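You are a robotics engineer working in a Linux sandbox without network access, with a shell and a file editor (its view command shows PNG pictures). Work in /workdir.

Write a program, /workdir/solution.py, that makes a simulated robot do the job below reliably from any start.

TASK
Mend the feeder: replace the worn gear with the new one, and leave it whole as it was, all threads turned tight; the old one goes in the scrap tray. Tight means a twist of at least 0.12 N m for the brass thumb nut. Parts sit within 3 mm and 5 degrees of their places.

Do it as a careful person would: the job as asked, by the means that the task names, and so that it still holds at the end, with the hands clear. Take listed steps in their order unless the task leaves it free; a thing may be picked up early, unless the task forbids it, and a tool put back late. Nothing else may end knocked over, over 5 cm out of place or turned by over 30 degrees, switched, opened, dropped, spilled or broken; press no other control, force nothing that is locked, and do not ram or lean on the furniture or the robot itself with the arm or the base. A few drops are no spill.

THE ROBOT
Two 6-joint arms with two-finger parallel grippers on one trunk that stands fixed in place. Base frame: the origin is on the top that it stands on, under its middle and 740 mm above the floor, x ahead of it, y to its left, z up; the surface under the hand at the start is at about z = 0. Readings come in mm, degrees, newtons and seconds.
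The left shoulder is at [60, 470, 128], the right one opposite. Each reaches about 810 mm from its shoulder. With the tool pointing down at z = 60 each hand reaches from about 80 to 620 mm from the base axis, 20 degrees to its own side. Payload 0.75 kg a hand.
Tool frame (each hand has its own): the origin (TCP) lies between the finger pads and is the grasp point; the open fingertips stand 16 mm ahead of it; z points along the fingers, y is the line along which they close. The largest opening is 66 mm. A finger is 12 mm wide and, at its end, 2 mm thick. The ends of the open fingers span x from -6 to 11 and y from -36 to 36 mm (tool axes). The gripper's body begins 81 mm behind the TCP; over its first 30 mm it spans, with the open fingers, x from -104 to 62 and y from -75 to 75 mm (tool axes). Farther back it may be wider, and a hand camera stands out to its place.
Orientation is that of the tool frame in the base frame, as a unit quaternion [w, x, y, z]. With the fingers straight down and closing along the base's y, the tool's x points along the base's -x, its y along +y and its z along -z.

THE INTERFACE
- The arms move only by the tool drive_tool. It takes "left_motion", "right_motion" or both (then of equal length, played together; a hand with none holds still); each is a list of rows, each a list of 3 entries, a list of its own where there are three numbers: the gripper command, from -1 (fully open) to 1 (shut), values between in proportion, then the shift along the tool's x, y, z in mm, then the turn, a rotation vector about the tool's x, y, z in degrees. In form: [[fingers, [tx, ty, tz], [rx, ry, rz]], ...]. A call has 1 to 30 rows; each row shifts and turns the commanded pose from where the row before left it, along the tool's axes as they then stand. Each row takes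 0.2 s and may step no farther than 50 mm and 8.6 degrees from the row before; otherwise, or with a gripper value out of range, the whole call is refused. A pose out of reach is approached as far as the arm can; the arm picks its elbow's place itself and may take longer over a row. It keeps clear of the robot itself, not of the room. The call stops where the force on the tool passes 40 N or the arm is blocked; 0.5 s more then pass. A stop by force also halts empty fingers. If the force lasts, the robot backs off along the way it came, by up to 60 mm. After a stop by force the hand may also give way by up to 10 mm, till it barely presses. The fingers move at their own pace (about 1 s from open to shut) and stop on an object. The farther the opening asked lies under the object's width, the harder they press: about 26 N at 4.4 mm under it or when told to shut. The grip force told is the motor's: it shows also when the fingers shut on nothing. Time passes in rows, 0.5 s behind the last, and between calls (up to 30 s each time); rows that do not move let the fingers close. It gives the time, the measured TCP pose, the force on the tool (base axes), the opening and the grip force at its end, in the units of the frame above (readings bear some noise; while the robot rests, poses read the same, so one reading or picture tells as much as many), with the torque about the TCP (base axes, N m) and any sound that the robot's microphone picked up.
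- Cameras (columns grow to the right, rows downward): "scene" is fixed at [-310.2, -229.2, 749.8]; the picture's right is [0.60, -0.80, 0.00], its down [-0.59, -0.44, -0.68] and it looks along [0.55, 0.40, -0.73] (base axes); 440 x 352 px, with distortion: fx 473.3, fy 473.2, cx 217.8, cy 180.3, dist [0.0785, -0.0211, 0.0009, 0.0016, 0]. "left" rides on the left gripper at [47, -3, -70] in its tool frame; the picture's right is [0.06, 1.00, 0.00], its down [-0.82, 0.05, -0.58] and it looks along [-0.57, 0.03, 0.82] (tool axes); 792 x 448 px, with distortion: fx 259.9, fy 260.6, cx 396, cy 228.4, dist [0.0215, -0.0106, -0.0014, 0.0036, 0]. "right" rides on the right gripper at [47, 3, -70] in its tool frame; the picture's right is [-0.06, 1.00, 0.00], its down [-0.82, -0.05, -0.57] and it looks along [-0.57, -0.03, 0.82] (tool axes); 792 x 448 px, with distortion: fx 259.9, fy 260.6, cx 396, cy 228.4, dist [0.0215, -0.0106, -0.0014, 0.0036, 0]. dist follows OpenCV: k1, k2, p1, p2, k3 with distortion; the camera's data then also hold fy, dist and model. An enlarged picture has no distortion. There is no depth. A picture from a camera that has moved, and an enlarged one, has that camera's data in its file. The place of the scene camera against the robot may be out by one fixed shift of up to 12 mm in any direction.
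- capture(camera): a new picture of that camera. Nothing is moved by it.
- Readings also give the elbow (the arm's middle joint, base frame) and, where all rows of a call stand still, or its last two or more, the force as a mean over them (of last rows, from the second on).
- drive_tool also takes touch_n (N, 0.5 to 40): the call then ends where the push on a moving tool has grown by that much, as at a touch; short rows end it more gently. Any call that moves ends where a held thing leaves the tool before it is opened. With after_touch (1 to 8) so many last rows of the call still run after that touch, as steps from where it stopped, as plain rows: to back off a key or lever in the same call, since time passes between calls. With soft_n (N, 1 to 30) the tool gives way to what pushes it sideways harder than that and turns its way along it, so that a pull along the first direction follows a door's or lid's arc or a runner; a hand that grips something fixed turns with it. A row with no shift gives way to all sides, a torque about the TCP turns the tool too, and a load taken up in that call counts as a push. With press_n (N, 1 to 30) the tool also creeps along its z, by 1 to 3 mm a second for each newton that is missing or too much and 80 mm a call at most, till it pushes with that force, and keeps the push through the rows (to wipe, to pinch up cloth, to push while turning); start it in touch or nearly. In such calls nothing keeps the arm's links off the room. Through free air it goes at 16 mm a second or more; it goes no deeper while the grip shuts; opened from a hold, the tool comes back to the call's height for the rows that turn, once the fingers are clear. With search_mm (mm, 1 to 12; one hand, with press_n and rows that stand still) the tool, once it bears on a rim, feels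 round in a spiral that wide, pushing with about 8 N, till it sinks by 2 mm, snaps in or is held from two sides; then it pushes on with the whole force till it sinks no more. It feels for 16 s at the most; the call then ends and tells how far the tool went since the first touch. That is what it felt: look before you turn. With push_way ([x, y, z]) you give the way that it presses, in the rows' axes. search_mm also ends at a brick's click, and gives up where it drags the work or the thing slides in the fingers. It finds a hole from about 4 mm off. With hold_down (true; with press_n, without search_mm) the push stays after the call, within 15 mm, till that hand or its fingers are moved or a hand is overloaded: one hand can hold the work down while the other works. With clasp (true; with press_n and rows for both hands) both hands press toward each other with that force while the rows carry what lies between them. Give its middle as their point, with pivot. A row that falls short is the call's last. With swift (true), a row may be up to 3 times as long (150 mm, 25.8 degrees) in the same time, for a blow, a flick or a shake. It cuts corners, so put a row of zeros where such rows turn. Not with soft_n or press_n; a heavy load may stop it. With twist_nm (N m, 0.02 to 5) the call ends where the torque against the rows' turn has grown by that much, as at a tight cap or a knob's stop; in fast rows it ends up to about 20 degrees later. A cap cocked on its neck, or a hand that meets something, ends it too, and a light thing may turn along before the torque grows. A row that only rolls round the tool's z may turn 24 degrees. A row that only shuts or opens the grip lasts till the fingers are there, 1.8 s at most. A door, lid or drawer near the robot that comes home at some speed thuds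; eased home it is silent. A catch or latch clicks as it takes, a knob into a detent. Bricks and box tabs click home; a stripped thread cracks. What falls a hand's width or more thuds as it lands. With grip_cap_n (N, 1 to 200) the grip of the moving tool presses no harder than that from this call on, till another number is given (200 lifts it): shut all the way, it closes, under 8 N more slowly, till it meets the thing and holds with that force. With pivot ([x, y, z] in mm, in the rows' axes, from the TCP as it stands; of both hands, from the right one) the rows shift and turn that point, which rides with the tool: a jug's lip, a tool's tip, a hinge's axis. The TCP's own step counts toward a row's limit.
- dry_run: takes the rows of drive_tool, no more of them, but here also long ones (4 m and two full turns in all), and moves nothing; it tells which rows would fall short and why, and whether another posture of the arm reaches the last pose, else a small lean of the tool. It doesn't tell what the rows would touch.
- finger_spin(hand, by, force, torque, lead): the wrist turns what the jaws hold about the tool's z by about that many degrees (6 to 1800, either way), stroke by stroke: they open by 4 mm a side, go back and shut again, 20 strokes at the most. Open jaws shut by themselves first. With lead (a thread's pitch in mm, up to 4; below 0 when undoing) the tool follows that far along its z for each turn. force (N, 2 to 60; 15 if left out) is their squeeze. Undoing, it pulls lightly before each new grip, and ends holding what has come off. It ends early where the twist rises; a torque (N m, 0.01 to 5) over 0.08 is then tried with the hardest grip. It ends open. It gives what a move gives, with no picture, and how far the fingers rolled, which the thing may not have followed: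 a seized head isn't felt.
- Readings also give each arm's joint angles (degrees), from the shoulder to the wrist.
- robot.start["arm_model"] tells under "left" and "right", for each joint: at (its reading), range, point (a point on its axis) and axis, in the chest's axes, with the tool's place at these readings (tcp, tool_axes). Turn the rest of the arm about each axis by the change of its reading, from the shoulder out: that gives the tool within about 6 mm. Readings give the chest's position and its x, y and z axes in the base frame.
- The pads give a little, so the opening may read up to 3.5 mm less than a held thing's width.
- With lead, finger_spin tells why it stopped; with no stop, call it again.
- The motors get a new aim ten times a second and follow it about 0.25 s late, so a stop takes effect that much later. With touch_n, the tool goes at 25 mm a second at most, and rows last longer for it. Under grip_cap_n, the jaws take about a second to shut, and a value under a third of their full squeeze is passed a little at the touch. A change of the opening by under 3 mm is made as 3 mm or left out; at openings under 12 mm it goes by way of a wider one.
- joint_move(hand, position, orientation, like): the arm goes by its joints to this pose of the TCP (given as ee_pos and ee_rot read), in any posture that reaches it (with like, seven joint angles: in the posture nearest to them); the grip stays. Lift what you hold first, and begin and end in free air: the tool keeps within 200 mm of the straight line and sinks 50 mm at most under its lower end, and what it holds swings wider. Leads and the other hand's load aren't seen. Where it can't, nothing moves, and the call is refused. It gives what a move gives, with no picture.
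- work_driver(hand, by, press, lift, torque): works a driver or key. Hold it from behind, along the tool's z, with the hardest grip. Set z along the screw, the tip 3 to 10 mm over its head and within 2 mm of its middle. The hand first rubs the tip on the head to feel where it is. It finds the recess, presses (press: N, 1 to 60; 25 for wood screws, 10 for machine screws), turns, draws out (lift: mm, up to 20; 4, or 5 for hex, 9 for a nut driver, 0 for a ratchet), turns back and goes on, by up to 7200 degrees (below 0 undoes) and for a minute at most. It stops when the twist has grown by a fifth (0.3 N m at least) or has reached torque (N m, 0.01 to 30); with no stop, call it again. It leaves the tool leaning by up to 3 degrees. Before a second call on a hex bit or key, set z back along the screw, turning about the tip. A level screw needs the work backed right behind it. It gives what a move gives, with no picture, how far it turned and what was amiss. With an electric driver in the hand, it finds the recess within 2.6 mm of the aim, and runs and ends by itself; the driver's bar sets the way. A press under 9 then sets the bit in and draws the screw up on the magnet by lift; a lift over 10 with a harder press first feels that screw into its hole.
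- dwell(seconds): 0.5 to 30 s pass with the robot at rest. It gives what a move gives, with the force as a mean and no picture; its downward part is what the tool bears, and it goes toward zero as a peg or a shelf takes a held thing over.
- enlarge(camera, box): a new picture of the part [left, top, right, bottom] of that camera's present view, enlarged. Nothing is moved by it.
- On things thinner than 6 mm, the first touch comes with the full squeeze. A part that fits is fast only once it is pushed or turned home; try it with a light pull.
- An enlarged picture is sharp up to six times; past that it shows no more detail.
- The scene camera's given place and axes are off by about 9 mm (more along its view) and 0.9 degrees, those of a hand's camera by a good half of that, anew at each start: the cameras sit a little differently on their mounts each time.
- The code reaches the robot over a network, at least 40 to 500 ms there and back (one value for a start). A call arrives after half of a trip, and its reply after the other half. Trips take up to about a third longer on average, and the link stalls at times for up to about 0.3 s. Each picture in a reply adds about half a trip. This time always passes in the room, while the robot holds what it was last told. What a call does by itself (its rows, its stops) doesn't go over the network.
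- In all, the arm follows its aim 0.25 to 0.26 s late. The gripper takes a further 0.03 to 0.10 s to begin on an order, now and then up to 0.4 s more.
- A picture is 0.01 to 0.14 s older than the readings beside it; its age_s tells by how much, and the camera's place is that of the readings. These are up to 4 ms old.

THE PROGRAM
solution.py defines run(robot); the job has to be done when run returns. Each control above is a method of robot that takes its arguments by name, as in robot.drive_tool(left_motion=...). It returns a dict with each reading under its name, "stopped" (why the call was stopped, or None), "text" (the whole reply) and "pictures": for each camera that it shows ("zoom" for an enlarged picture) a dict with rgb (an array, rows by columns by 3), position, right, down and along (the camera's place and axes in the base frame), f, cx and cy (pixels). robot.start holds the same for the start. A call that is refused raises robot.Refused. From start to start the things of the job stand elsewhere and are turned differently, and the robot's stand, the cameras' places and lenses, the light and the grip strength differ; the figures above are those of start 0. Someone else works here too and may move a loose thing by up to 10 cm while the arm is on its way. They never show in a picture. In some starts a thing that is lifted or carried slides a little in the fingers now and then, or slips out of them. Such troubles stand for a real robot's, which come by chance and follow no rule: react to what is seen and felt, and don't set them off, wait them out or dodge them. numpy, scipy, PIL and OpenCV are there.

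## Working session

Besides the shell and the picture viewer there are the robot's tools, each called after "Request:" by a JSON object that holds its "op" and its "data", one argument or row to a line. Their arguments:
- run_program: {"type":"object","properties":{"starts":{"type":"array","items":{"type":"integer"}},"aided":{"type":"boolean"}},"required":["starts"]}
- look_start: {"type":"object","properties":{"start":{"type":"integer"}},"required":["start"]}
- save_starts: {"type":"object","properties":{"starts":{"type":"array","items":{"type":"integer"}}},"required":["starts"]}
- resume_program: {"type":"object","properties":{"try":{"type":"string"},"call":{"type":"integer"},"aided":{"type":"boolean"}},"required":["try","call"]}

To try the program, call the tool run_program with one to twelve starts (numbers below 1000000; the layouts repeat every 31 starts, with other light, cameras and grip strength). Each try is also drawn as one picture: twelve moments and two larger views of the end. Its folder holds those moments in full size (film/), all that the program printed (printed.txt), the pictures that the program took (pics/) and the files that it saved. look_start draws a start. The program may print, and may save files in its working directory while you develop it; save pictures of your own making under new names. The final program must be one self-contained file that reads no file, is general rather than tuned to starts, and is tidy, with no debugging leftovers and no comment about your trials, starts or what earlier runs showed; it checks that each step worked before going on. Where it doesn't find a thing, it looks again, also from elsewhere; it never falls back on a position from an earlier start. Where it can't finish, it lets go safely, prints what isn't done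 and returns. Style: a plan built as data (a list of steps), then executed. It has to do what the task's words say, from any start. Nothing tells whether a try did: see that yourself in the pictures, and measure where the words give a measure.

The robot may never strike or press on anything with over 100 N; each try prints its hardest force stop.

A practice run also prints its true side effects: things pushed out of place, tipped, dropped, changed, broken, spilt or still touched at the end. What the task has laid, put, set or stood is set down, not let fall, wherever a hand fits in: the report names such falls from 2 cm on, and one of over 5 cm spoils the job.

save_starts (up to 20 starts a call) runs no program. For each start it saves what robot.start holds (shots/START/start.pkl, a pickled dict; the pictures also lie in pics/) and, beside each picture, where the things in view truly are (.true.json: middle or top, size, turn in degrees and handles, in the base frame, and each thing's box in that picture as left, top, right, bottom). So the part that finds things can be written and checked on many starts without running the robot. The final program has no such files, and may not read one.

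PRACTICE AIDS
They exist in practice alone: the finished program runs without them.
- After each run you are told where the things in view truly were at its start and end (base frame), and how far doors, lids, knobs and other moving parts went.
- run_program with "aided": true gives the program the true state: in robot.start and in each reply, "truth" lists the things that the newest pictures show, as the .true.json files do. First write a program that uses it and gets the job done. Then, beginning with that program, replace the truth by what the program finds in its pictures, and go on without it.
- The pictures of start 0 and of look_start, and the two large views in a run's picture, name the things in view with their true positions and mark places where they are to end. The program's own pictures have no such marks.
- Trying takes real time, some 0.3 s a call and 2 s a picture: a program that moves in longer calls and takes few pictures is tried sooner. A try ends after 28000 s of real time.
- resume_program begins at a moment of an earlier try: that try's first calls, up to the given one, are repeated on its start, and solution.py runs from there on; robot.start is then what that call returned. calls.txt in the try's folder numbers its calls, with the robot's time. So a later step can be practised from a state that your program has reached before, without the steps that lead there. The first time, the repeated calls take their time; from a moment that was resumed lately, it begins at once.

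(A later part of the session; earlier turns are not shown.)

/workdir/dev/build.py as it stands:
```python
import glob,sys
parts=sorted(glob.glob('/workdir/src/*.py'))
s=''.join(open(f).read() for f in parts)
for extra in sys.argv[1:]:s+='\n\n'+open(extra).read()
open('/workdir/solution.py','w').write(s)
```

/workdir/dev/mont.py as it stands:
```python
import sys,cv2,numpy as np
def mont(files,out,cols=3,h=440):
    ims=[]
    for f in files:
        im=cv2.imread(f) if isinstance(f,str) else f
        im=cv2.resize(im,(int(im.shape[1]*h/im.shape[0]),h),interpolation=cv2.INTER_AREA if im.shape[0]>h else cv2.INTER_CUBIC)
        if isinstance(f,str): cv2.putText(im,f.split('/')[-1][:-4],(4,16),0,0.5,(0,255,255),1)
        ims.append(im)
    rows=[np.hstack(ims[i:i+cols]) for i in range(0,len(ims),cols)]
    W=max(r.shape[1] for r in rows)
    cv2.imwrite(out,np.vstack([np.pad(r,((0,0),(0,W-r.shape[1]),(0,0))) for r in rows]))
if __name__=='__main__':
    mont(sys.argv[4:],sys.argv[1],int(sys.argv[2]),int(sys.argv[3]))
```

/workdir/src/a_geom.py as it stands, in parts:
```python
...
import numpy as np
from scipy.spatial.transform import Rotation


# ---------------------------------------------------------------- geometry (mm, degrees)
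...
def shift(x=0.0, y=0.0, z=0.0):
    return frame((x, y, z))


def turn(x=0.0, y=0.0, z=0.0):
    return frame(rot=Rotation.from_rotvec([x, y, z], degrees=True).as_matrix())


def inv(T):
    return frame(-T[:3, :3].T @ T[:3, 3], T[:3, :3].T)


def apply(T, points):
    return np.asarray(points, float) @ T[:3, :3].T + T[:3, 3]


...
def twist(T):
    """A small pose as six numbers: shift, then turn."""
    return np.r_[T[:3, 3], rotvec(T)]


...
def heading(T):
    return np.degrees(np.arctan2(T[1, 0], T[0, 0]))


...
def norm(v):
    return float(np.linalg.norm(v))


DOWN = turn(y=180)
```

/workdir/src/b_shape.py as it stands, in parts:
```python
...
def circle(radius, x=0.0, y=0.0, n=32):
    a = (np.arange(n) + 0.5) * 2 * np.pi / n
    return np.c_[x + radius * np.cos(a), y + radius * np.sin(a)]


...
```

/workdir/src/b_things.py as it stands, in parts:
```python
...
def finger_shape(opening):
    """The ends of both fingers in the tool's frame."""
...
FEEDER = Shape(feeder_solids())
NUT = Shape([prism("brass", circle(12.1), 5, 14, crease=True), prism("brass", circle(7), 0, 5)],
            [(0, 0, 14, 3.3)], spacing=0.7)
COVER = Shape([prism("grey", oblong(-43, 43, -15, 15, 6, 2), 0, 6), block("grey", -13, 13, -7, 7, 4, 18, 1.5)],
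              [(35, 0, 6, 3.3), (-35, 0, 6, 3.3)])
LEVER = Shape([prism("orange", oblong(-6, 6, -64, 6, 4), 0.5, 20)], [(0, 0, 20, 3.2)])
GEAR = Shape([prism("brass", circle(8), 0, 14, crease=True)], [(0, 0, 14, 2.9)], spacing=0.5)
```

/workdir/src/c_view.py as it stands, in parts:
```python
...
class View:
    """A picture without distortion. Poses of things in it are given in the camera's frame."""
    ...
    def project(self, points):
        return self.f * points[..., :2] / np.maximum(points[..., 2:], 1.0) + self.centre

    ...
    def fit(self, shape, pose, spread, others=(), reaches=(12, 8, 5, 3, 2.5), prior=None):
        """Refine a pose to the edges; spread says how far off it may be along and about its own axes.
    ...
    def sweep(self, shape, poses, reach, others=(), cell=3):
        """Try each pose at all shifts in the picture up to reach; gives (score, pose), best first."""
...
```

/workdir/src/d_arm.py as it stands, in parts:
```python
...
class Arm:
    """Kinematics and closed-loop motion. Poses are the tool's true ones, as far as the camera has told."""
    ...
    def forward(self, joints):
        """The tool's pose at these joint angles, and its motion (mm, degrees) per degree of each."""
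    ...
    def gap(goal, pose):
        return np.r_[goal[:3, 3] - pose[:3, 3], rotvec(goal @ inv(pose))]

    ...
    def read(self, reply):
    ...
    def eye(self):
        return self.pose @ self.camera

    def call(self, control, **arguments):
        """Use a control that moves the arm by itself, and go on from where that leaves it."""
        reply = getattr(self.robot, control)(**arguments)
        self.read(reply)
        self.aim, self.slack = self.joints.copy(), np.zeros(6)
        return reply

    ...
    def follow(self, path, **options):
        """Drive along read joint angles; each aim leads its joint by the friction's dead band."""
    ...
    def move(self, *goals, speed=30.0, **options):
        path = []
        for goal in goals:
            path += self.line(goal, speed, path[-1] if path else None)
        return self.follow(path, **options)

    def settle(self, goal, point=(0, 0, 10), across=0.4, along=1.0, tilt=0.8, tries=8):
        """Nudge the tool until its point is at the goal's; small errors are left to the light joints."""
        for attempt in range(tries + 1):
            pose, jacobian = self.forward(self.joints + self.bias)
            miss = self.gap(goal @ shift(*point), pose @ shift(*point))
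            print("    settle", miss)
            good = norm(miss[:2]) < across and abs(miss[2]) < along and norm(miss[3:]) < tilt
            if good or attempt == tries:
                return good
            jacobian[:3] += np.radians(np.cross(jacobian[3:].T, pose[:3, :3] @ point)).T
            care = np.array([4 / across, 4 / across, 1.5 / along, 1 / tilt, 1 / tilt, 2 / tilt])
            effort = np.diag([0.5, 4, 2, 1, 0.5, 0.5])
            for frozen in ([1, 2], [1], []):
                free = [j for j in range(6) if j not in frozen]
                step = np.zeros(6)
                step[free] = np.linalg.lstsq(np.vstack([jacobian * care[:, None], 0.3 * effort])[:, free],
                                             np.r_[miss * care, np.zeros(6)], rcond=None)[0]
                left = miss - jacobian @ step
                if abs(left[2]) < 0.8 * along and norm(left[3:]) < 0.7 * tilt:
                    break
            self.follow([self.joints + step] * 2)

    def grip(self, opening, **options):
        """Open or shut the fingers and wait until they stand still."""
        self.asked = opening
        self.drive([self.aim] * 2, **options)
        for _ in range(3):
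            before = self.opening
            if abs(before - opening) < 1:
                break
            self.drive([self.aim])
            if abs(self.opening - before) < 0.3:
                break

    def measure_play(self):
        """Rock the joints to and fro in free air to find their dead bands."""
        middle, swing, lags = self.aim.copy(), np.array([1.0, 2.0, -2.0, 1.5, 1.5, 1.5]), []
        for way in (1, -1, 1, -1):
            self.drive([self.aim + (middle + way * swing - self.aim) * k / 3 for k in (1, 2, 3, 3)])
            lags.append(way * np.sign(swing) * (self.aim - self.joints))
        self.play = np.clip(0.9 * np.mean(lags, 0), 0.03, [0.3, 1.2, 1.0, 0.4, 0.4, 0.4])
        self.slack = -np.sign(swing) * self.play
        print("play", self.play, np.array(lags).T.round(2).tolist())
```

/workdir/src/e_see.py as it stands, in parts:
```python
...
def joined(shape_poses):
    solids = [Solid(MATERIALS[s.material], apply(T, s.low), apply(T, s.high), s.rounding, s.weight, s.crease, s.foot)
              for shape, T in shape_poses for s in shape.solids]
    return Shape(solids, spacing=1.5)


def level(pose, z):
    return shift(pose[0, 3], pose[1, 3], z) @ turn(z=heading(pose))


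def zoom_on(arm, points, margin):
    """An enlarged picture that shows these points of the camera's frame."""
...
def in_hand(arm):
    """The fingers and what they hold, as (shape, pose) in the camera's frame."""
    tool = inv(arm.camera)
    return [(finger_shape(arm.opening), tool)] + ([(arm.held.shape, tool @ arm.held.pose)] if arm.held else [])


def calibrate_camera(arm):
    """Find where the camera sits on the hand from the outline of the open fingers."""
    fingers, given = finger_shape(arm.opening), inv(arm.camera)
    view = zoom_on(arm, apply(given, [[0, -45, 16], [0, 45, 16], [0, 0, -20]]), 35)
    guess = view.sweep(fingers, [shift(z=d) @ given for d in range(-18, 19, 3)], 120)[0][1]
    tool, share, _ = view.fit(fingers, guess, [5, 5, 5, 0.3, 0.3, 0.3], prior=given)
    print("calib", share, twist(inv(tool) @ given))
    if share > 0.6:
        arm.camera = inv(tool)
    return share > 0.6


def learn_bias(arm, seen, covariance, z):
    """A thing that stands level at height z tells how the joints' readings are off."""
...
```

View /workdir/tmp/m.png

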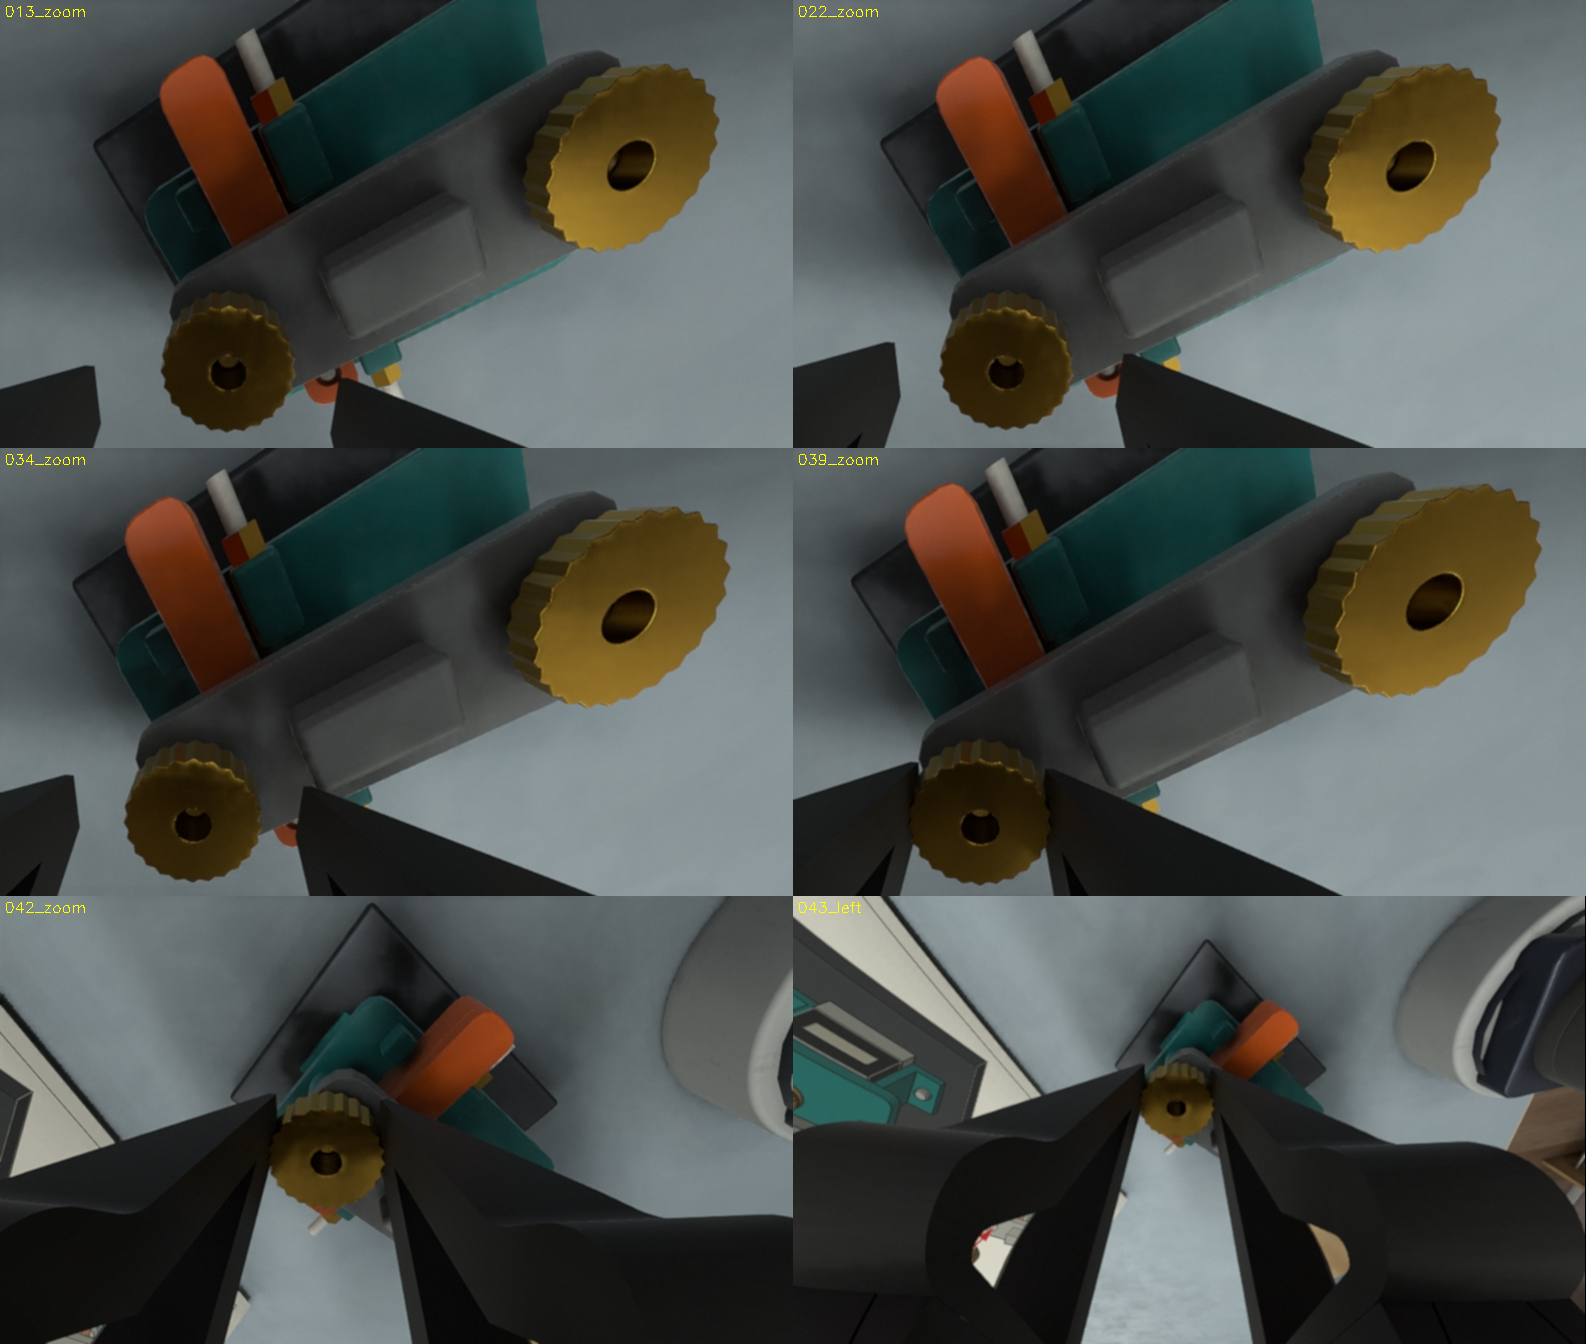

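```bash
cd /workdir; for d in runs/*; do echo $d $(stat -c %y $d/calls.txt | cut -c12-19) $(tail -1 $d/calls.txt); done; cat > dev/an10.py <<'E'
import json,glob,numpy as np,cv2
tiles=[]
for s in range(31):
    T={}
    for f in glob.glob(f'shots/{s}/pics/*.true.json'):
        d=json.load(open(f)); d=d if isinstance(d,list) else d.get('things',d)
        for t in d: T[t['name']]=t
    if s==0: print({k:{a:b for a,b in v.items() if a!='box'} for k,v in T.items()})
    im=np.full((330,230,3),255,np.uint8)
    P=lambda x,y:(int(60+x*.35),int(165-y*.35))
    cv2.circle(im,P(0,0),16,(0,0,0),1)
    for y in(470,-470):cv2.circle(im,P(60,y),int(570*.35),(200,200,200),1)
    for k,t in T.items():
        if 'centre' not in t or 'size' not in t: continue
        c=t['centre'];z=t['size'];a=np.radians(t.get('yaw',0))
        if not any(w in k for w in('feeder','tray','board','leaflet','new')):continue
        pts=[P(c[0]+np.cos(a)*u*z[0]/2-np.sin(a)*v*z[1]/2,c[1]+np.sin(a)*u*z[0]/2+np.cos(a)*v*z[1]/2) for u,v in((1,1),(-1,1),(-1,-1),(1,-1))]
        col=(0,0,255) if 'tray' in k else (128,128,0) if k=='filament feeder' else (0,140,200) if 'board' in k else (255,0,0) if 'new' in k else (120,120,120)
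        cv2.polylines(im,[np.array(pts)],True,col,1)
    cv2.putText(im,str(s),(2,14),0,.5,(0,0,0));cv2.rectangle(im,(0,0),(229,329),(0,0,0));tiles.append(im)
tiles.append(tiles[0]*0+255)
cv2.imwrite('tmp/m.png',np.vstack([np.hstack(tiles[i:i+8]) for i in range(0,32,8)]))
E
python3 dev/an10.py
```

```text
runs/002_start1
runs/004_start0 00:00:00 9 2.8 s enlarge
runs/005_start14 00:00:00 2 0.2 s enlarge
runs/005_start2 00:00:00 2 0.4 s enlarge
runs/005_start22 00:00:00 2 0.6 s enlarge
runs/005_start23 00:00:00 2 0.6 s enlarge
runs/005_start4 00:00:00 2 0.6 s enlarge
runs/005_start8 00:00:00 2 0.6 s enlarge
runs/006_start4 00:00:00 60 62.2 s finger_spin
runs/007_start4 00:00:00 285 251.6 s enlarge
runs/008_start2 00:00:00 65 99.0 s drive_tool
runs/009_start2 00:00:00 108 181.7 s drive_tool
runs/010_start2 00:00:00 36 73.1 s capture
{'filament feeder': {'name': 'filament feeder', 'centre': [137.0, 63.0, 46.0], 'size': [110.0, 90.0, 92.0], 'yaw': -133.0, 'tilt': 0, 'foot_top_z': [0.0, 92.0]}, 'new gear': {'name': 'new gear', 'centre': [195.0, 219.0, 7.0], 'size': [16.0, 16.0, 14.0], 'yaw': -144.0, 'tilt': 0, 'foot_top_z': [0.0, 14.0]}, 'idler lever': {'name': 'idler lever', 'centre': [120.0, 58.0, 68.0], 'size': [22.0, 70.0, 20.0], 'yaw': -133.0, 'tilt': 0, 'foot_top_z': [58.0, 78.0]}, 'feeder cover': {'name': 'feeder cover', 'centre': [137.0, 63.0, 89.0], 'size': [86.0, 30.0, 18.0], 'yaw': -133.0, 'tilt': 0, 'foot_top_z': [80.0, 98.0]}, 'brass thumb nut': {'name': 'brass thumb nut', 'centre': [113.0, 37.0, 93.0], 'size': [25.0, 25.0, 14.0], 'yaw': -133.0, 'tilt': 0, 'foot_top_z': [86.0, 100.0]}, 'scrap tray': {'name': 'scrap tray', 'centre': [149.0, -116.0, 11.0], 'size': [110.0, 90.0, 22.0], 'yaw': -88.0, 'tilt': 0, 'foot_top_z': [0.0, 22.0]}, 'feeder leaflet': {'name': 'feeder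 leaflet', 'centre': [392.0, 122.0, 133.0], 'size': [420.0, 193.0, 265.0], 'yaw': -108.0, 'tilt': 0, 'foot_top_z': [0.0, 265.0]}, 'spares board': {'name': 'spares board', 'centre': [77.0, 272.0, 8.0], 'size': [150.0, 130.0, 15.0], 'yaw': -100.0, 'tilt': 0, 'foot_top_z': [0.0, 15.0]}}stat: cannot statx 'runs/002_start1/calls.txt': No such file or directory
tail: cannot open 'runs/002_start1/calls.txt' for reading: No such file or directory
```

View /workdir/tmp/m.png

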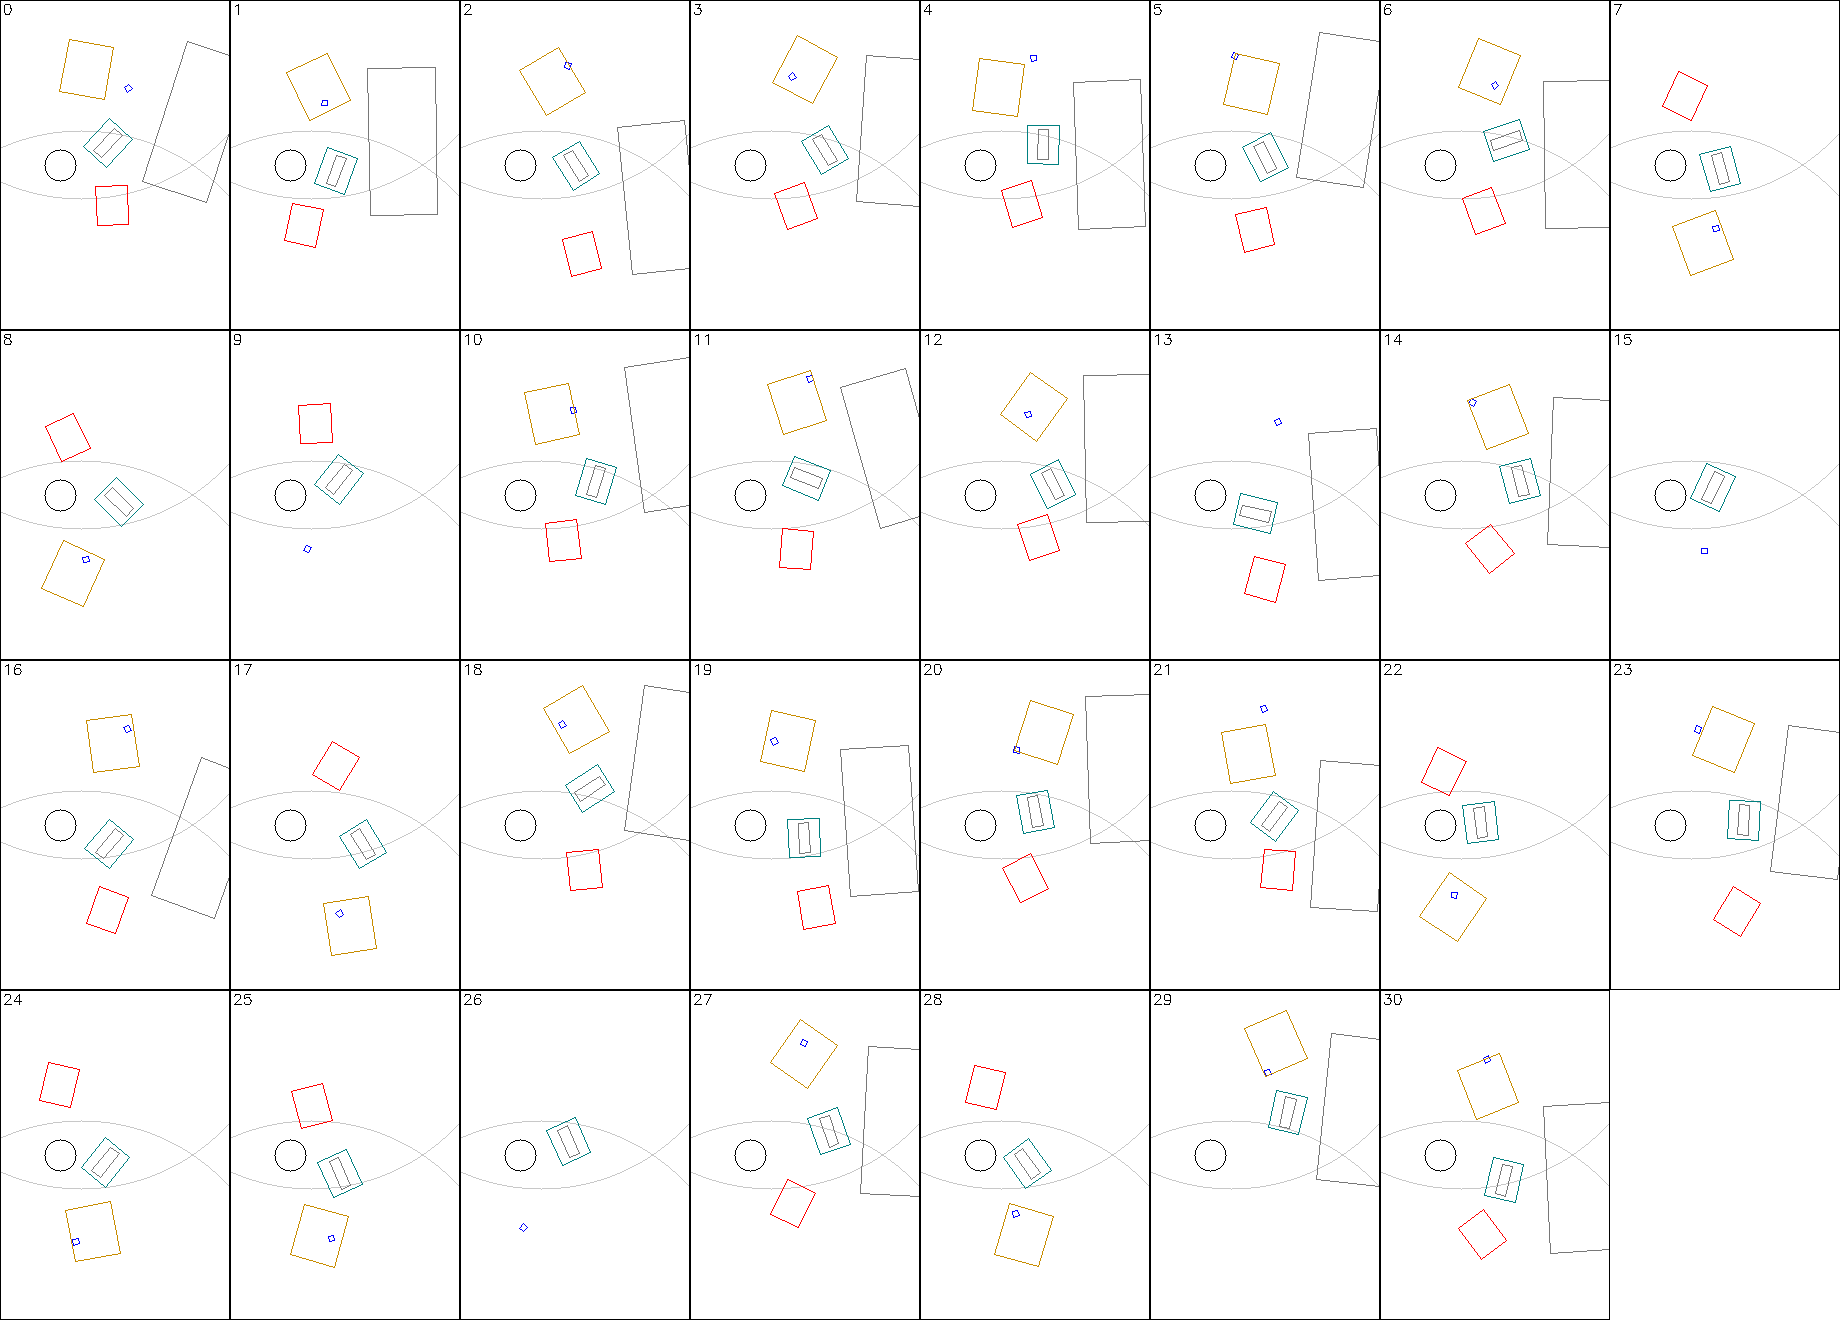

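View /workdir/runs/010_start2/film/11_73s.png

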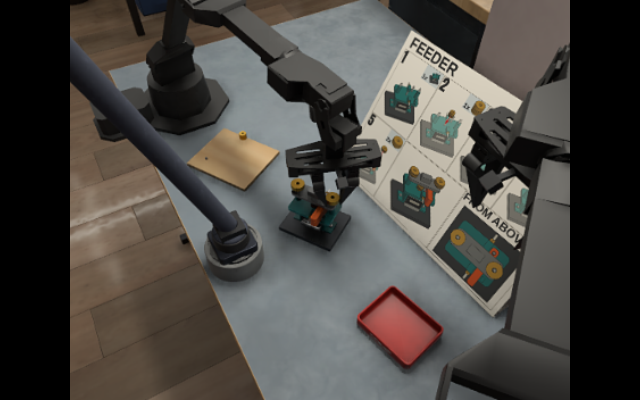

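```bash
cd /workdir; python3 - <<'E'
import re
s=open('src/d_arm.py').read()
old=s[s.index('    def settle('):s.index('    def grip(')]
new='''    def settle(self, goal, point=(0, 0, 10), across=0.4, along=1.0, tilt=0.8, tries=8):
        """Nudge the tool until its point is at the goal's; small errors are left to the light joints."""
        start = self.aim - self.joints
        for attempt in range(tries + 1):
            pose, jacobian = self.forward(self.joints + self.bias)
            miss = self.gap(goal @ shift(*point), pose @ shift(*point))
            good = norm(miss[:2]) < across and abs(miss[2]) < along and norm(miss[3:]) < tilt
            blocked = (np.abs(self.aim - self.joints - start) > 2 * self.play + 0.8).any()
            if good or blocked or attempt == tries:
                DEBUG("    settle", attempt, "blocked" * int(blocked), miss)
                return good
            jacobian[:3] += np.radians(np.cross(jacobian[3:].T, pose[:3, :3] @ point)).T
            care = np.array([4 / across, 4 / across, 1.5 / along, 1 / tilt, 1 / tilt, 2 / tilt])
            effort = np.diag([0.5, 4, 2, 1, 0.5, 0.5])
            for frozen in ([1, 2], [1], []):
                free = [j for j in range(6) if j not in frozen]
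                step = np.zeros(6)
                step[free] = np.linalg.lstsq(np.vstack([jacobian * care[:, None], 0.3 * effort])[:, free],
                                             np.r_[miss * care, np.zeros(6)], rcond=None)[0]
                left = miss - jacobian @ step
                if abs(left[2]) < 0.8 * along and norm(left[3:]) < 0.7 * tilt:
                    break
            self.follow([self.joints + step] * 2)

'''
s=s.replace(old,new).replace('print("play"','DEBUG("play"')
open('src/d_arm.py','w').write(s)
s=open('src/e_see.py').read().replace('print("calib"','DEBUG("calib"');open('src/e_see.py','w').write(s)
s=open('src/a_geom.py').read().replace('import Rotation\n','import Rotation\nDEBUG = print\n',1);open('src/a_geom.py','w').write(s)
E
cat > dev/xh.py <<'E'
import pickle,time
np.set_printoptions(precision=2,suppress=True,linewidth=200)
LOG=[]
def keep(arm,v,tag,**k):
    LOG.append(dict(tag=tag,h=arm.side,rgb=cv2.imencode('.png',v.rgb)[1],f=v.f,c=v.centre,cam=arm.camera,pose=arm.pose,w=arm.opening,**k))
top=lambda p,z,yaw=0:shift(p[0],p[1],z)@turn(z=yaw)@DOWN
def tail(r):
    t=r['text'];i=t.find('chest axes');return t[t.find('\n',i)+1:].replace('\n',' | ')[:400]
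def st(a,tag=''):
    r=a.reply;print('  ',tag,'t',r['clock'],'w',a.opening,r[a.side+'_grip_force'],'p',a.pose[:3,3],'q',a.joints,'lag',a.aim-a.joints,'F',r[a.side+'_force'],r[a.side+'_wrist_torque'],tail(r))
class X:
    def __init__(s,robot):
        s.robot=robot;s.L=Arm(robot,'left');s.R=Arm(robot,'right')
        f=[t for t in robot.capture(camera='scene')['truth']+robot.start.get('truth',[]) if t['name']=='filament feeder'][0];s.F=shift(*f['centre'][:2],0)@turn(z=f['yaw'])
        s.parts={'n1':(NUT,shift(35,0,86)),'n2':(NUT,shift(-35,0,86)),'c':(COVER,shift(z=80)),'l':(LEVER,shift(20,20,58)),'g':(GEAR,shift(z=58))}
    def look(s,a,coarse=False,tag='f',extra=[]):
        T=inv(a.eye)@s.F;whole=joined([(FEEDER,np.eye(4))]+list(s.parts.values()))
        v=zoom_on(a,apply(T,whole.corners),25 if coarse else 8);hand=in_hand(a)+extra
        T1=T
        if coarse:T1=v.sweep(whole,[T@turn(z=y) for y in(-6,-3,0,3,6)],80,hand)[0][1]
        T2,sh,C=v.fit(whole,T1,[6,6,6,3,3,3],hand,reaches=(16,12,8,5,3,3))
        learn_bias(a,T2,C,0);F=a.eye@T2
        print('look',tag,'%.2f'%sh,twist(inv(T)@T2),'bias',a.bias,'F',F[:2,3],'%.1f'%heading(F));s.F=level(F,0)
        keep(a,v,tag,T=T2,parts=list(s.parts));return v,T2
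    def part(s,a,shape,pose,tag,spread=[2,2,3,2,2,2]):
        T=inv(a.eye)@pose;v=zoom_on(a,apply(T,shape.corners),12)
        T2,sh,C=v.fit(shape,T,spread,[(finger_shape(a.opening),inv(a.camera))],reaches=(30,20,12,8,5,3,3))
        print('part',tag,'%.2f'%sh,'inF',twist(inv(s.F)@a.eye@T2),'inTool',twist(a.camera@T2@DOWN));keep(a,v,tag,T=T2)
        return a.eye@T2
    def truth(s,*names,cam='left'):
        print([(t['name'],t['centre'],t['yaw'],t['tilt']) for t in s.robot.capture(camera=cam)['truth'] if any(n in t['name'] for n in names) and 'centre' in t])
E
cat > dev/x2.py <<'E'
def run(robot):
  try:
    x=X(robot);a=x.L;b=x.R
    b.move(shift(220,-300,300)@DOWN)
    a.move(top(x.F[:3,3],280),top(x.F[:3,3],170))
    calibrate_camera(a);a.measure_play()
    x.look(a,True)
    p=View(robot.start['pictures']['scene']);c=p.project(apply(inv(p.pose),a.pose[:3,3]+[0,0,70]))
    robot.enlarge(camera='scene',box=[int(c[0]-80),int(c[1]-64),int(c[0]+80),int(c[1]+64)])
    a.grip(33)
    n=lambda:apply(x.F,[35,0,0])
    a.move(top(n(),135,-60));x.look(a)
    a.move(top(n(),121,-60),speed=8);a.settle(top(n(),121,-60),along=2);x.look(a)
    a.move(top(n(),111,-60),speed=5);a.settle(top(n(),111,-60));x.look(a)
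    N=x.part(a,NUT,x.F@shift(35,0,86),'nut')
    del x.parts['n1']
    st(a)
    for i in range(8):
        r=a.call('finger_spin',hand='left',by=-360,force=20,lead=-1)
        st(a,'spin')
        x.look(a);N=x.part(a,NUT,N,'nut');x.truth('nut','feeder')
        if 'off' in tail(r) or 'room' in tail(r):break
  finally:
    pickle.dump(LOG,open('log.pkl','wb'))
E
python3 dev/build.py dev/xh.py dev/x2.py
```

```text
(no output)
```

Request:
{"op": "run_program", "data": {
  "starts": [2],
  "aided": true
}}

```text
start 2: the program ran to its end; ended at 78 s after 66 calls; force stops 0; side effects: none; picture: runs/011_start2/film.png
truly, at the start (base frame, mm): filament feeder middle [161.0, -2.0, 46.0], turned -58.0 degrees; new gear middle [136.0, 284.0, 16.0], turned 71.0 degrees; idler lever middle [162.0, -20.0, 68.0], turned -58.0 degrees; feeder cover middle [161.0, -2.0, 89.0], turned -58.0 degrees; brass thumb nut middle [143.0, 27.0, 93.0], turned -58.0 degrees; brass thumb nut middle [180.0, -32.0, 93.0], turned -58.0 degrees; worn gear middle [161.0, -2.0, 65.0], turned -58.0 degrees; scrap tray top [177.0, -254.0, 4.0], turned -76.0 degrees; feeder leaflet middle [396.0, -93.0, 133.0], turned -84.0 degrees; scrap tray middle [177.0, -254.0, 11.0], turned -76.0 degrees; spares board middle [94.0, 239.0, 8.0], turned -59.0 degrees
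truly, at the end (base frame, mm): filament feeder middle [161.0, -2.0, 46.0], turned -58.0 degrees; new gear middle [136.0, 284.0, 16.0], turned 71.0 degrees; idler lever middle [162.0, -20.0, 68.0], turned -58.0 degrees; feeder cover middle [161.0, -2.0, 89.0], turned -58.0 degrees; brass thumb nut middle [143.0, 27.0, 93.0], turned -58.0 degrees; brass thumb nut middle [180.0, -32.0, 93.0], turned -58.0 degrees; worn gear middle [161.0, -2.0, 65.0], turned -58.0 degrees; scrap tray top [177.0, -254.0, 4.0], turned -76.0 degrees; feeder leaflet middle [396.0, -93.0, 133.0], turned -84.0 degrees; scrap tray middle [177.0, -254.0, 11.0], turned -76.0 degrees; spares board middle [94.0, 239.0, 8.0], turned -59.0 degrees
58.7
part nut 0.44 inF [34.9  -0.18 85.97 -1.23  1.17  0.12] inTool [ 1.99  0.21 30.56  1.09  1.9  26.3 ]
[('filament feeder', [161.0, -2.0, 46.0], -58.0, 0), ('feeder cover', [161.0, -2.0, 89.0], -58.0, 0), ('brass thumb nut', [143.0, 27.0, 93.0], -58.0, 0), ('brass thumb nut', [180.0, -32.0, 93.0], -58.0, 0), ('feeder leaflet', [396.0, -93.0, 133.0], -84.0, 0)]
   spin t 70.5 w 0.0 25.6 p [183.28 -38.21 116.54] q [76.49 35.62 59.11 -0.77 86.54 44.2 ] lag [0. 0. 0. 0. 0. 0.] F [-0.7, -3.7, 1.4] [0.01, 0.03, 0.03] fingers rolled: 0.0 | strokes: 0 | stopped: the jaws are shut, and hold nothing
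look f 0.83 [ 0.01  0.03  0.02  0.   -0.04  0.02] bias [ 0.   -0.15 -0.39  0.46 -0.98  0.01] F [163.86  -7.11] -58.7
part nut 0.43 inF [34.98 -0.17 85.72 -1.33  1.21  0.08] inTool [ 1.89  0.15 30.75  1.18  1.93 26.32]
[('filament feeder', [161.0, -2.0, 46.0], -58.0, 0), ('feeder cover', [161.0, -2.0, 89.0], -58.0, 0), ('brass thumb nut', [143.0, 27.0, 93.0], -58.0, 0), ('brass thumb nut', [180.0, -32.0, 93.0], -58.0, 0), ('feeder leaflet', [396.0, -93.0, 133.0], -84.0, 0)]
   spin t 73.8 w 0.0 25.7 p [183.21 -38.11 116.49] q [76.49 35.62 59.11 -0.77 86.54 44.2 ] lag [0. 0. 0. 0. 0. 0.] F [-0.3, -2.5, 0.6] [-0.01, 0.05, 0.0] fingers rolled: 0.0 | strokes: 0 | stopped: the jaws are shut, and hold nothing
look f 0.83 [ 0.1  -0.02 -0.01  0.   -0.04 -0.  ] bias [ 0.   -0.15 -0.39  0.47 -0.95  0.01] F [163.79  -7.04] -58.7
part nut 0.44 inF [35.11 -0.01 85.06 -1.15  1.55  0.21] inTool [ 1.68  0.2  31.41  0.93  2.19 26.18]
[('filament feeder', [161.0, -2.0, 46.0], -58.0, 0), ('feeder cover', [161.0, -2.0, 89.0], -58.0, 0), ('brass thumb nut', [143.0, 27.0, 93.0], -58.0, 0), ('brass thumb nut', [180.0, -32.0, 93.0], -58.0, 0), ('feeder leaflet', [396.0, -93.0, 133.0], -84.0, 0)]
   spin t 77.1 w 0.0 25.7 p [183.14 -37.9  116.47] q [76.48 35.61 59.12 -0.78 86.55 44.2 ] lag [0. 0. 0. 0. 0. 0.] F [1.1, -1.2, 0.4] [0.01, 0.02, 0.0] fingers rolled: 0.0 | strokes: 0 | stopped: the jaws are shut, and hold nothing
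look f 0.83 [-0.06  0.04 -0.01 -0.01  0.01 -0.01] bias [ 0.   -0.15 -0.39  0.46 -0.95  0.01] F [163.85  -6.98] -58.7
part nut 0.44 inF [35.16 -0.01 84.96 -1.03  1.51  0.35] inTool [ 1.59  0.15 31.52  0.84  2.12 26.06]
[('filament feeder', [161.0, -2.0, 46.0], -58.0, 0), ('feeder cover', [161.0, -2.0, 89.0], -58.0, 0), ('brass thumb nut', [143.0, 27.0, 93.0], -58.0, 0), ('brass thumb nut', [180.0, -32.0, 93.0], -58.0, 0), ('feeder leaflet', [396.0, -93.0, 133.0], -84.0, 0)]
```

```bash
cd /workdir; head -14 runs/011_start2/printed.txt; ls runs/011_start2/pics | head -30 | tr '\n' ' '; f=($(ls runs/011_start2/pics/*zoom.png)); python3 dev/mont.py tmp/m.png 2 448 ${f[2]} ${f[4]} ${f[5]} ${f[6]}
```

```text
calib 0.9393723334963623 [-4.89  5.26 -0.09 -0.65 -0.22  0.26]
play [0.1  0.76 0.59 0.19 0.37 0.09] [[-0.18, 0.39, -0.04, 0.27], [0.53, 0.85, 1.02, 0.96], [0.73, 0.18, 1.45, 0.27], [0.78, -0.39, 0.69, -0.24], [0.22, 0.37, 0.69, 0.37], [-0.18, 0.35, -0.12, 0.35]]
look f 0.92 [-1.06  4.83 -2.6   0.9   0.71 -0.62] bias [ 0.   -0.13 -0.27  0.62 -0.56  0.01] F [161.88  -5.03] -58.6
look f 0.91 [-0.85  1.56 -0.09  0.55  0.36  0.21] bias [ 0.   -0.12 -0.36  1.02 -0.96  0.01] F [161.11  -6.81] -58.4
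    settle 8  [-0.25 -2.14  2.84 -0.97 -0.25 -0.09]
look f 0.91 [ 0.17 -0.82  0.04 -0.1   0.33 -0.13] bias [ 0.   -0.11 -0.4   0.84 -1.17  0.01] F [161.82  -8.48] -58.5
    settle 8  [-0.48  0.12 -3.36 -0.17 -0.03 -0.04]
look f 0.86 [-0.18  0.34 -0.12  0.08  0.03 -0.  ] bias [ 0.   -0.11 -0.42  0.9  -1.2   0.01] F [161.76  -8.5 ] -58.5
part nut 0.55 inF [34.98 -0.11 85.88 -0.83  0.45 -0.03] inTool [ 0.45 -0.26 28.63  0.82  0.31 -1.39]
    t 37.0 w 33.0 0.0 p [180.41 -38.7  114.51] q [76.64 35.98 58.82 -0.82 87.1  16.63] lag [-0.13 -1.14  0.15  0.62 -0.43 -0.23] F [0.2, -4.7, -2.2] [0.09, -0.07, 0.0] clock: 37.0 | left_ee_pos: [182.1, -32.3, 111.4] | left_ee_rot: [-0.006, 0.5, 0.866, 0.016] | left_force: [0.2, -4.7, -2.2] | left_wrist_torque: [0.09, -0.07, 0.0] | left_grip_width: 33.0 | left_grip_force: 0.0 | left_joint angles: [76.7, 36.0, 0.0, 58.8, -0.9, 87.1, 16.6] | left_elbow: [111.8, 252.1, 335.9] | right_ee_pos: [217.7, -302.1, 300.1] | right_ee_rot: [0.001, 0.001, 1.0, 0.0] | right_fo
   spin t 54.2 w 0.0 25.7 p [182.03 -39.69 116.29] q [76.47 35.73 58.91 -0.73 86.64 44.19] lag [0. 0. 0. 0. 0. 0.] F [1.9, -8.2, 2.9] [0.18, 0.07, -0.03] fingers rolled: -19.0 | strokes: 1 | stopped: the grip shut on nothing
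look f 0.80 [ 0.34 -0.23 -0.24 -0.51 -0.07 -0.11] bias [ 0.   -0.15 -0.39  0.44 -0.97  0.01] F [163.89  -7.07] -58.7
part nut 0.46 inF [34.83 -0.3  86.56 -1.31  0.9  -0.04] inTool [ 2.4   0.4  29.93  1.22  1.6  26.46]
[('filament feeder', [161.0, -2.0, 46.0], -58.0, 0), ('feeder cover', [161.0, -2.0, 89.0], -58.0, 0), ('brass thumb nut', [143.0, 27.0, 93.0], -58.0, 0), ('brass thumb nut', [180.0, -32.0, 93.0], -58.0, 0), ('feeder leaflet', [396.0, -93.0, 133.0], -84.0, 0)]
000_left.json 000_left.png 000_right.json 000_right.png 000_scene.json 000_scene.png 001_scene.json 001_scene.png 004_zoom.json 004_zoom.png 010_zoom.json 010_zoom.png 011_zoom.json 011_zoom.png 015_zoom.json 015_zoom.png 027_zoom.json 027_zoom.png 039_zoom.json 039_zoom.png 040_zoom.json 040_zoom.png 043_zoom.json 043_zoom.png 044_zoom.json 044_zoom.png 045_left.json 045_left.png 047_zoom.json 047_zoom.png 
```

View /workdir/tmp/m.png

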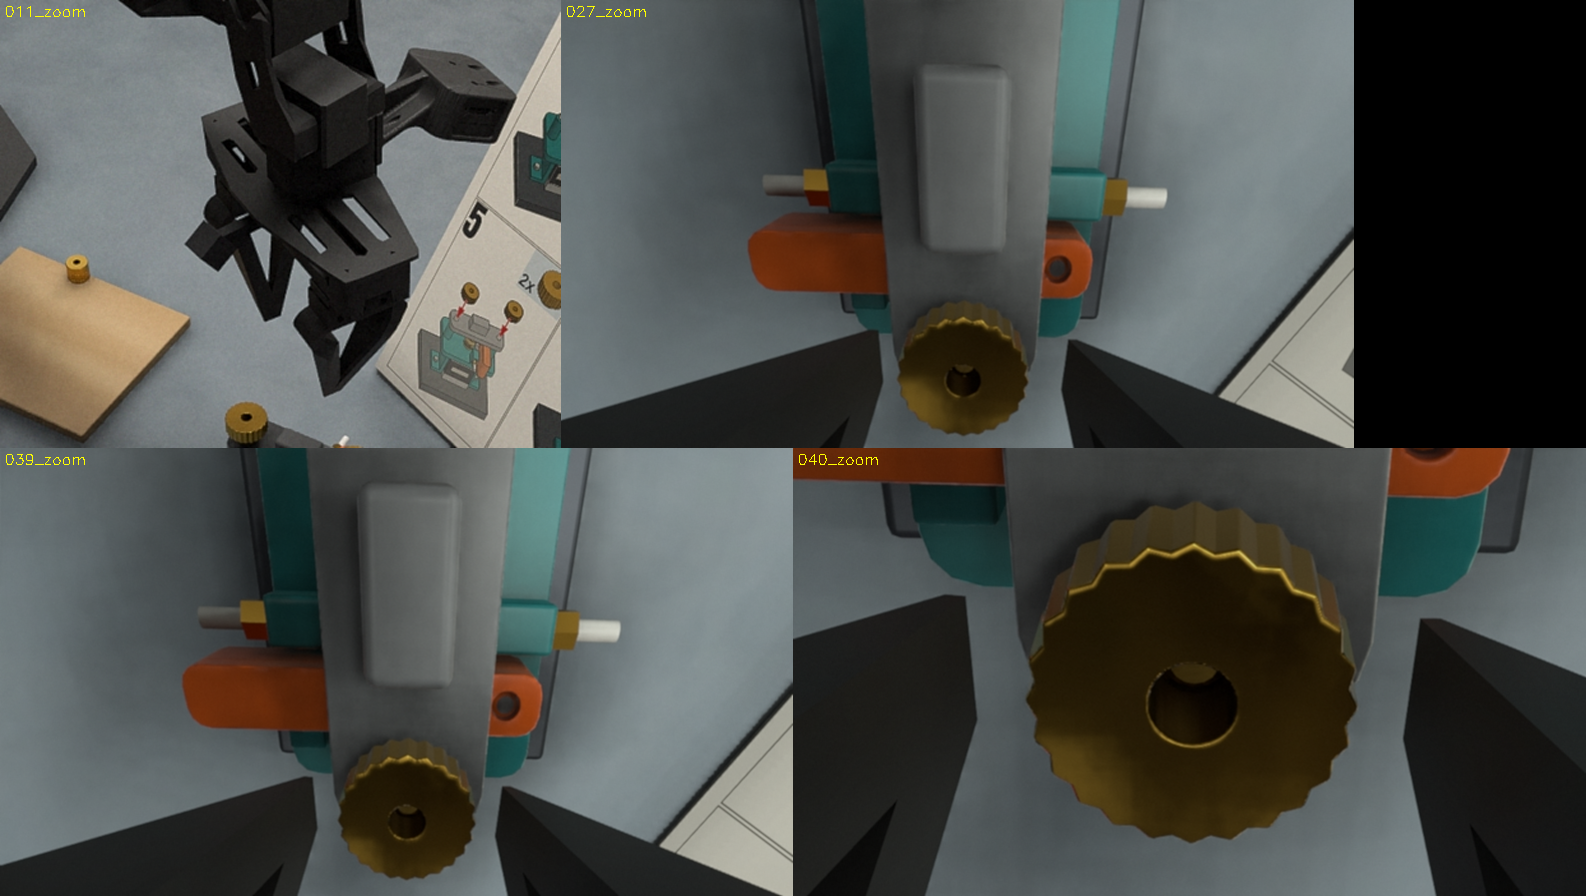

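```bash
cd /workdir; sed -n '/^def run/,$p' runs/008_start2/solution.py | head -40; head -70 runs/008_start2/printed.txt | cut -c1-200
```

```text
def run(robot):
    t0=time.time()
    log=[dict(kind='start',r={k:v for k,v in robot.start.items() if k!='pictures'})]
    a=X(robot,'left',log);b=X(robot,'right',log)
    C=np.array([161,-2,0.])
    a.go(T_(DOWN,a.cmd[:3,3]*[1,1,0]+[0,0,300]));a.go(T_(DOWN,[250,330,300]))
    for x in (b,a):
        s=1 if x is a else -1
        x.go(T_(DOWN,C+[0,0,300]))
        for yaw in (0,50,100,-50,-100,-150):
            x.go(T_(rot('z',s*yaw)@DOWN,C+[20,0,140]),hold=2);x.snap([198,10,594,234],f'v {yaw}')
        for off in ([0,100,140],[0,-60,140],[80,60,200],[0,150,60],[0,200,150]):
            x.go(T_(rot('z',s*-90)@DOWN,C+np.array(off)*[1,s,1]),hold=2);x.snap(None,f'w {off}')
        x.go(T_(DOWN,C+[0,s*150,150]))
        for g in(0,-1):
            x.g=g;x.play([x.cmd]*4);x.snap([264,150,528,300],f'g {g}')
        if x is b:x.go(T_(DOWN,[250,-330,300]))
    print('t',time.time()-t0,a.last['clock'])
    a.go(T_(DOWN,C+[0,0,140]))
    q0=a.k.ik(a.cmd,a.q())
    def show(tag,qc):
        q=qfuse(a.k,a.last,'left');print(tag,q-qc,a.k.fk(q)[:3,3]-a.k.fk(qc)[:3,3],a.last['left_force'])
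    for i in range(5):
        a.play([a.cmd]*3);show('rest',q0)
    rng=np.random.default_rng(0)
    B=np.array([.3,.9,.5,.3,.4,.4])
    for name,amps in (('fast',[3,-3,2.5,-2.5,2,-2,1.6,-1.6,1.2,-1.2,.8,-.8,0]),('slow',np.repeat([1.6,-1.4,1.25,-1.1,1,-.9,.7,-.5,0],2))):
      for i in range(7):
        T=T_(DOWN,C+[0,0,140]+rng.normal(size=3)*6);q=a.k.ik(T,q0)
        a.play(a.line(T)+[a.k.fk(q+B*m) for m in amps]);show(name,q)
    for i in range(3):
        a.play([a.cmd]*5);show('rest',q)
    print('ramp')
    for i in list(range(1,13))+list(range(11,-3,-1)):
        qq=q+np.array([1,0,0,1,1,1])*.1*i;a.play([a.k.fk(qq)]);show('%2d'%i,q)
    print('t',time.time()-t0,a.last['clock'])
    pickle.dump(log,open('log.pkl','wb'))
t 74.32460260391235 90.4
rest [-0.4  -1.76  3.16 -0.36 -1.82 -0.15] [ 3.02  7.8  -1.7 ] [-2.8, 11.9, -3.0]
rest [-0.4  -1.75  3.13 -0.36 -1.83 -0.14] [ 3.01  7.66 -1.62] [-1.6, 11.2, -3.4]
rest [-0.4  -1.73  3.07 -0.35 -1.8  -0.14] [ 3.02  7.52 -1.5 ] [-1.9, 10.8, -1.7]
rest [-0.39 -1.73  3.05 -0.35 -1.81 -0.14] [ 3.01  7.38 -1.42] [-1.7, 9.1, -1.8]
rest [-0.38 -1.72  2.98 -0.37 -1.77 -0.19] [ 2.99  7.24 -1.13] [-1.4, 9.1, -1.3]
Traceback (most recent call last):
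  File "solution.py", line 32, in run
    a.play(a.line(T)+[a.k.fk(q+B*m) for m in amps]);show(name,q)
    ~~~~~~^^^^^^^^^^^^^^^^^^^^^^^^^^^^^^^^^^^^^^^^^
  File "/workdir/dev/xl.py", line 46, in play
    s.last=s.r.drive_tool(**{s.h+'_motion':rows},**k)
           ~~~~~~~~~~~~~~^^^^^^^^^^^^^^^^^^^^^^^^^^^^
Refused: row 3 steps farther than a row can; nothing moved
```

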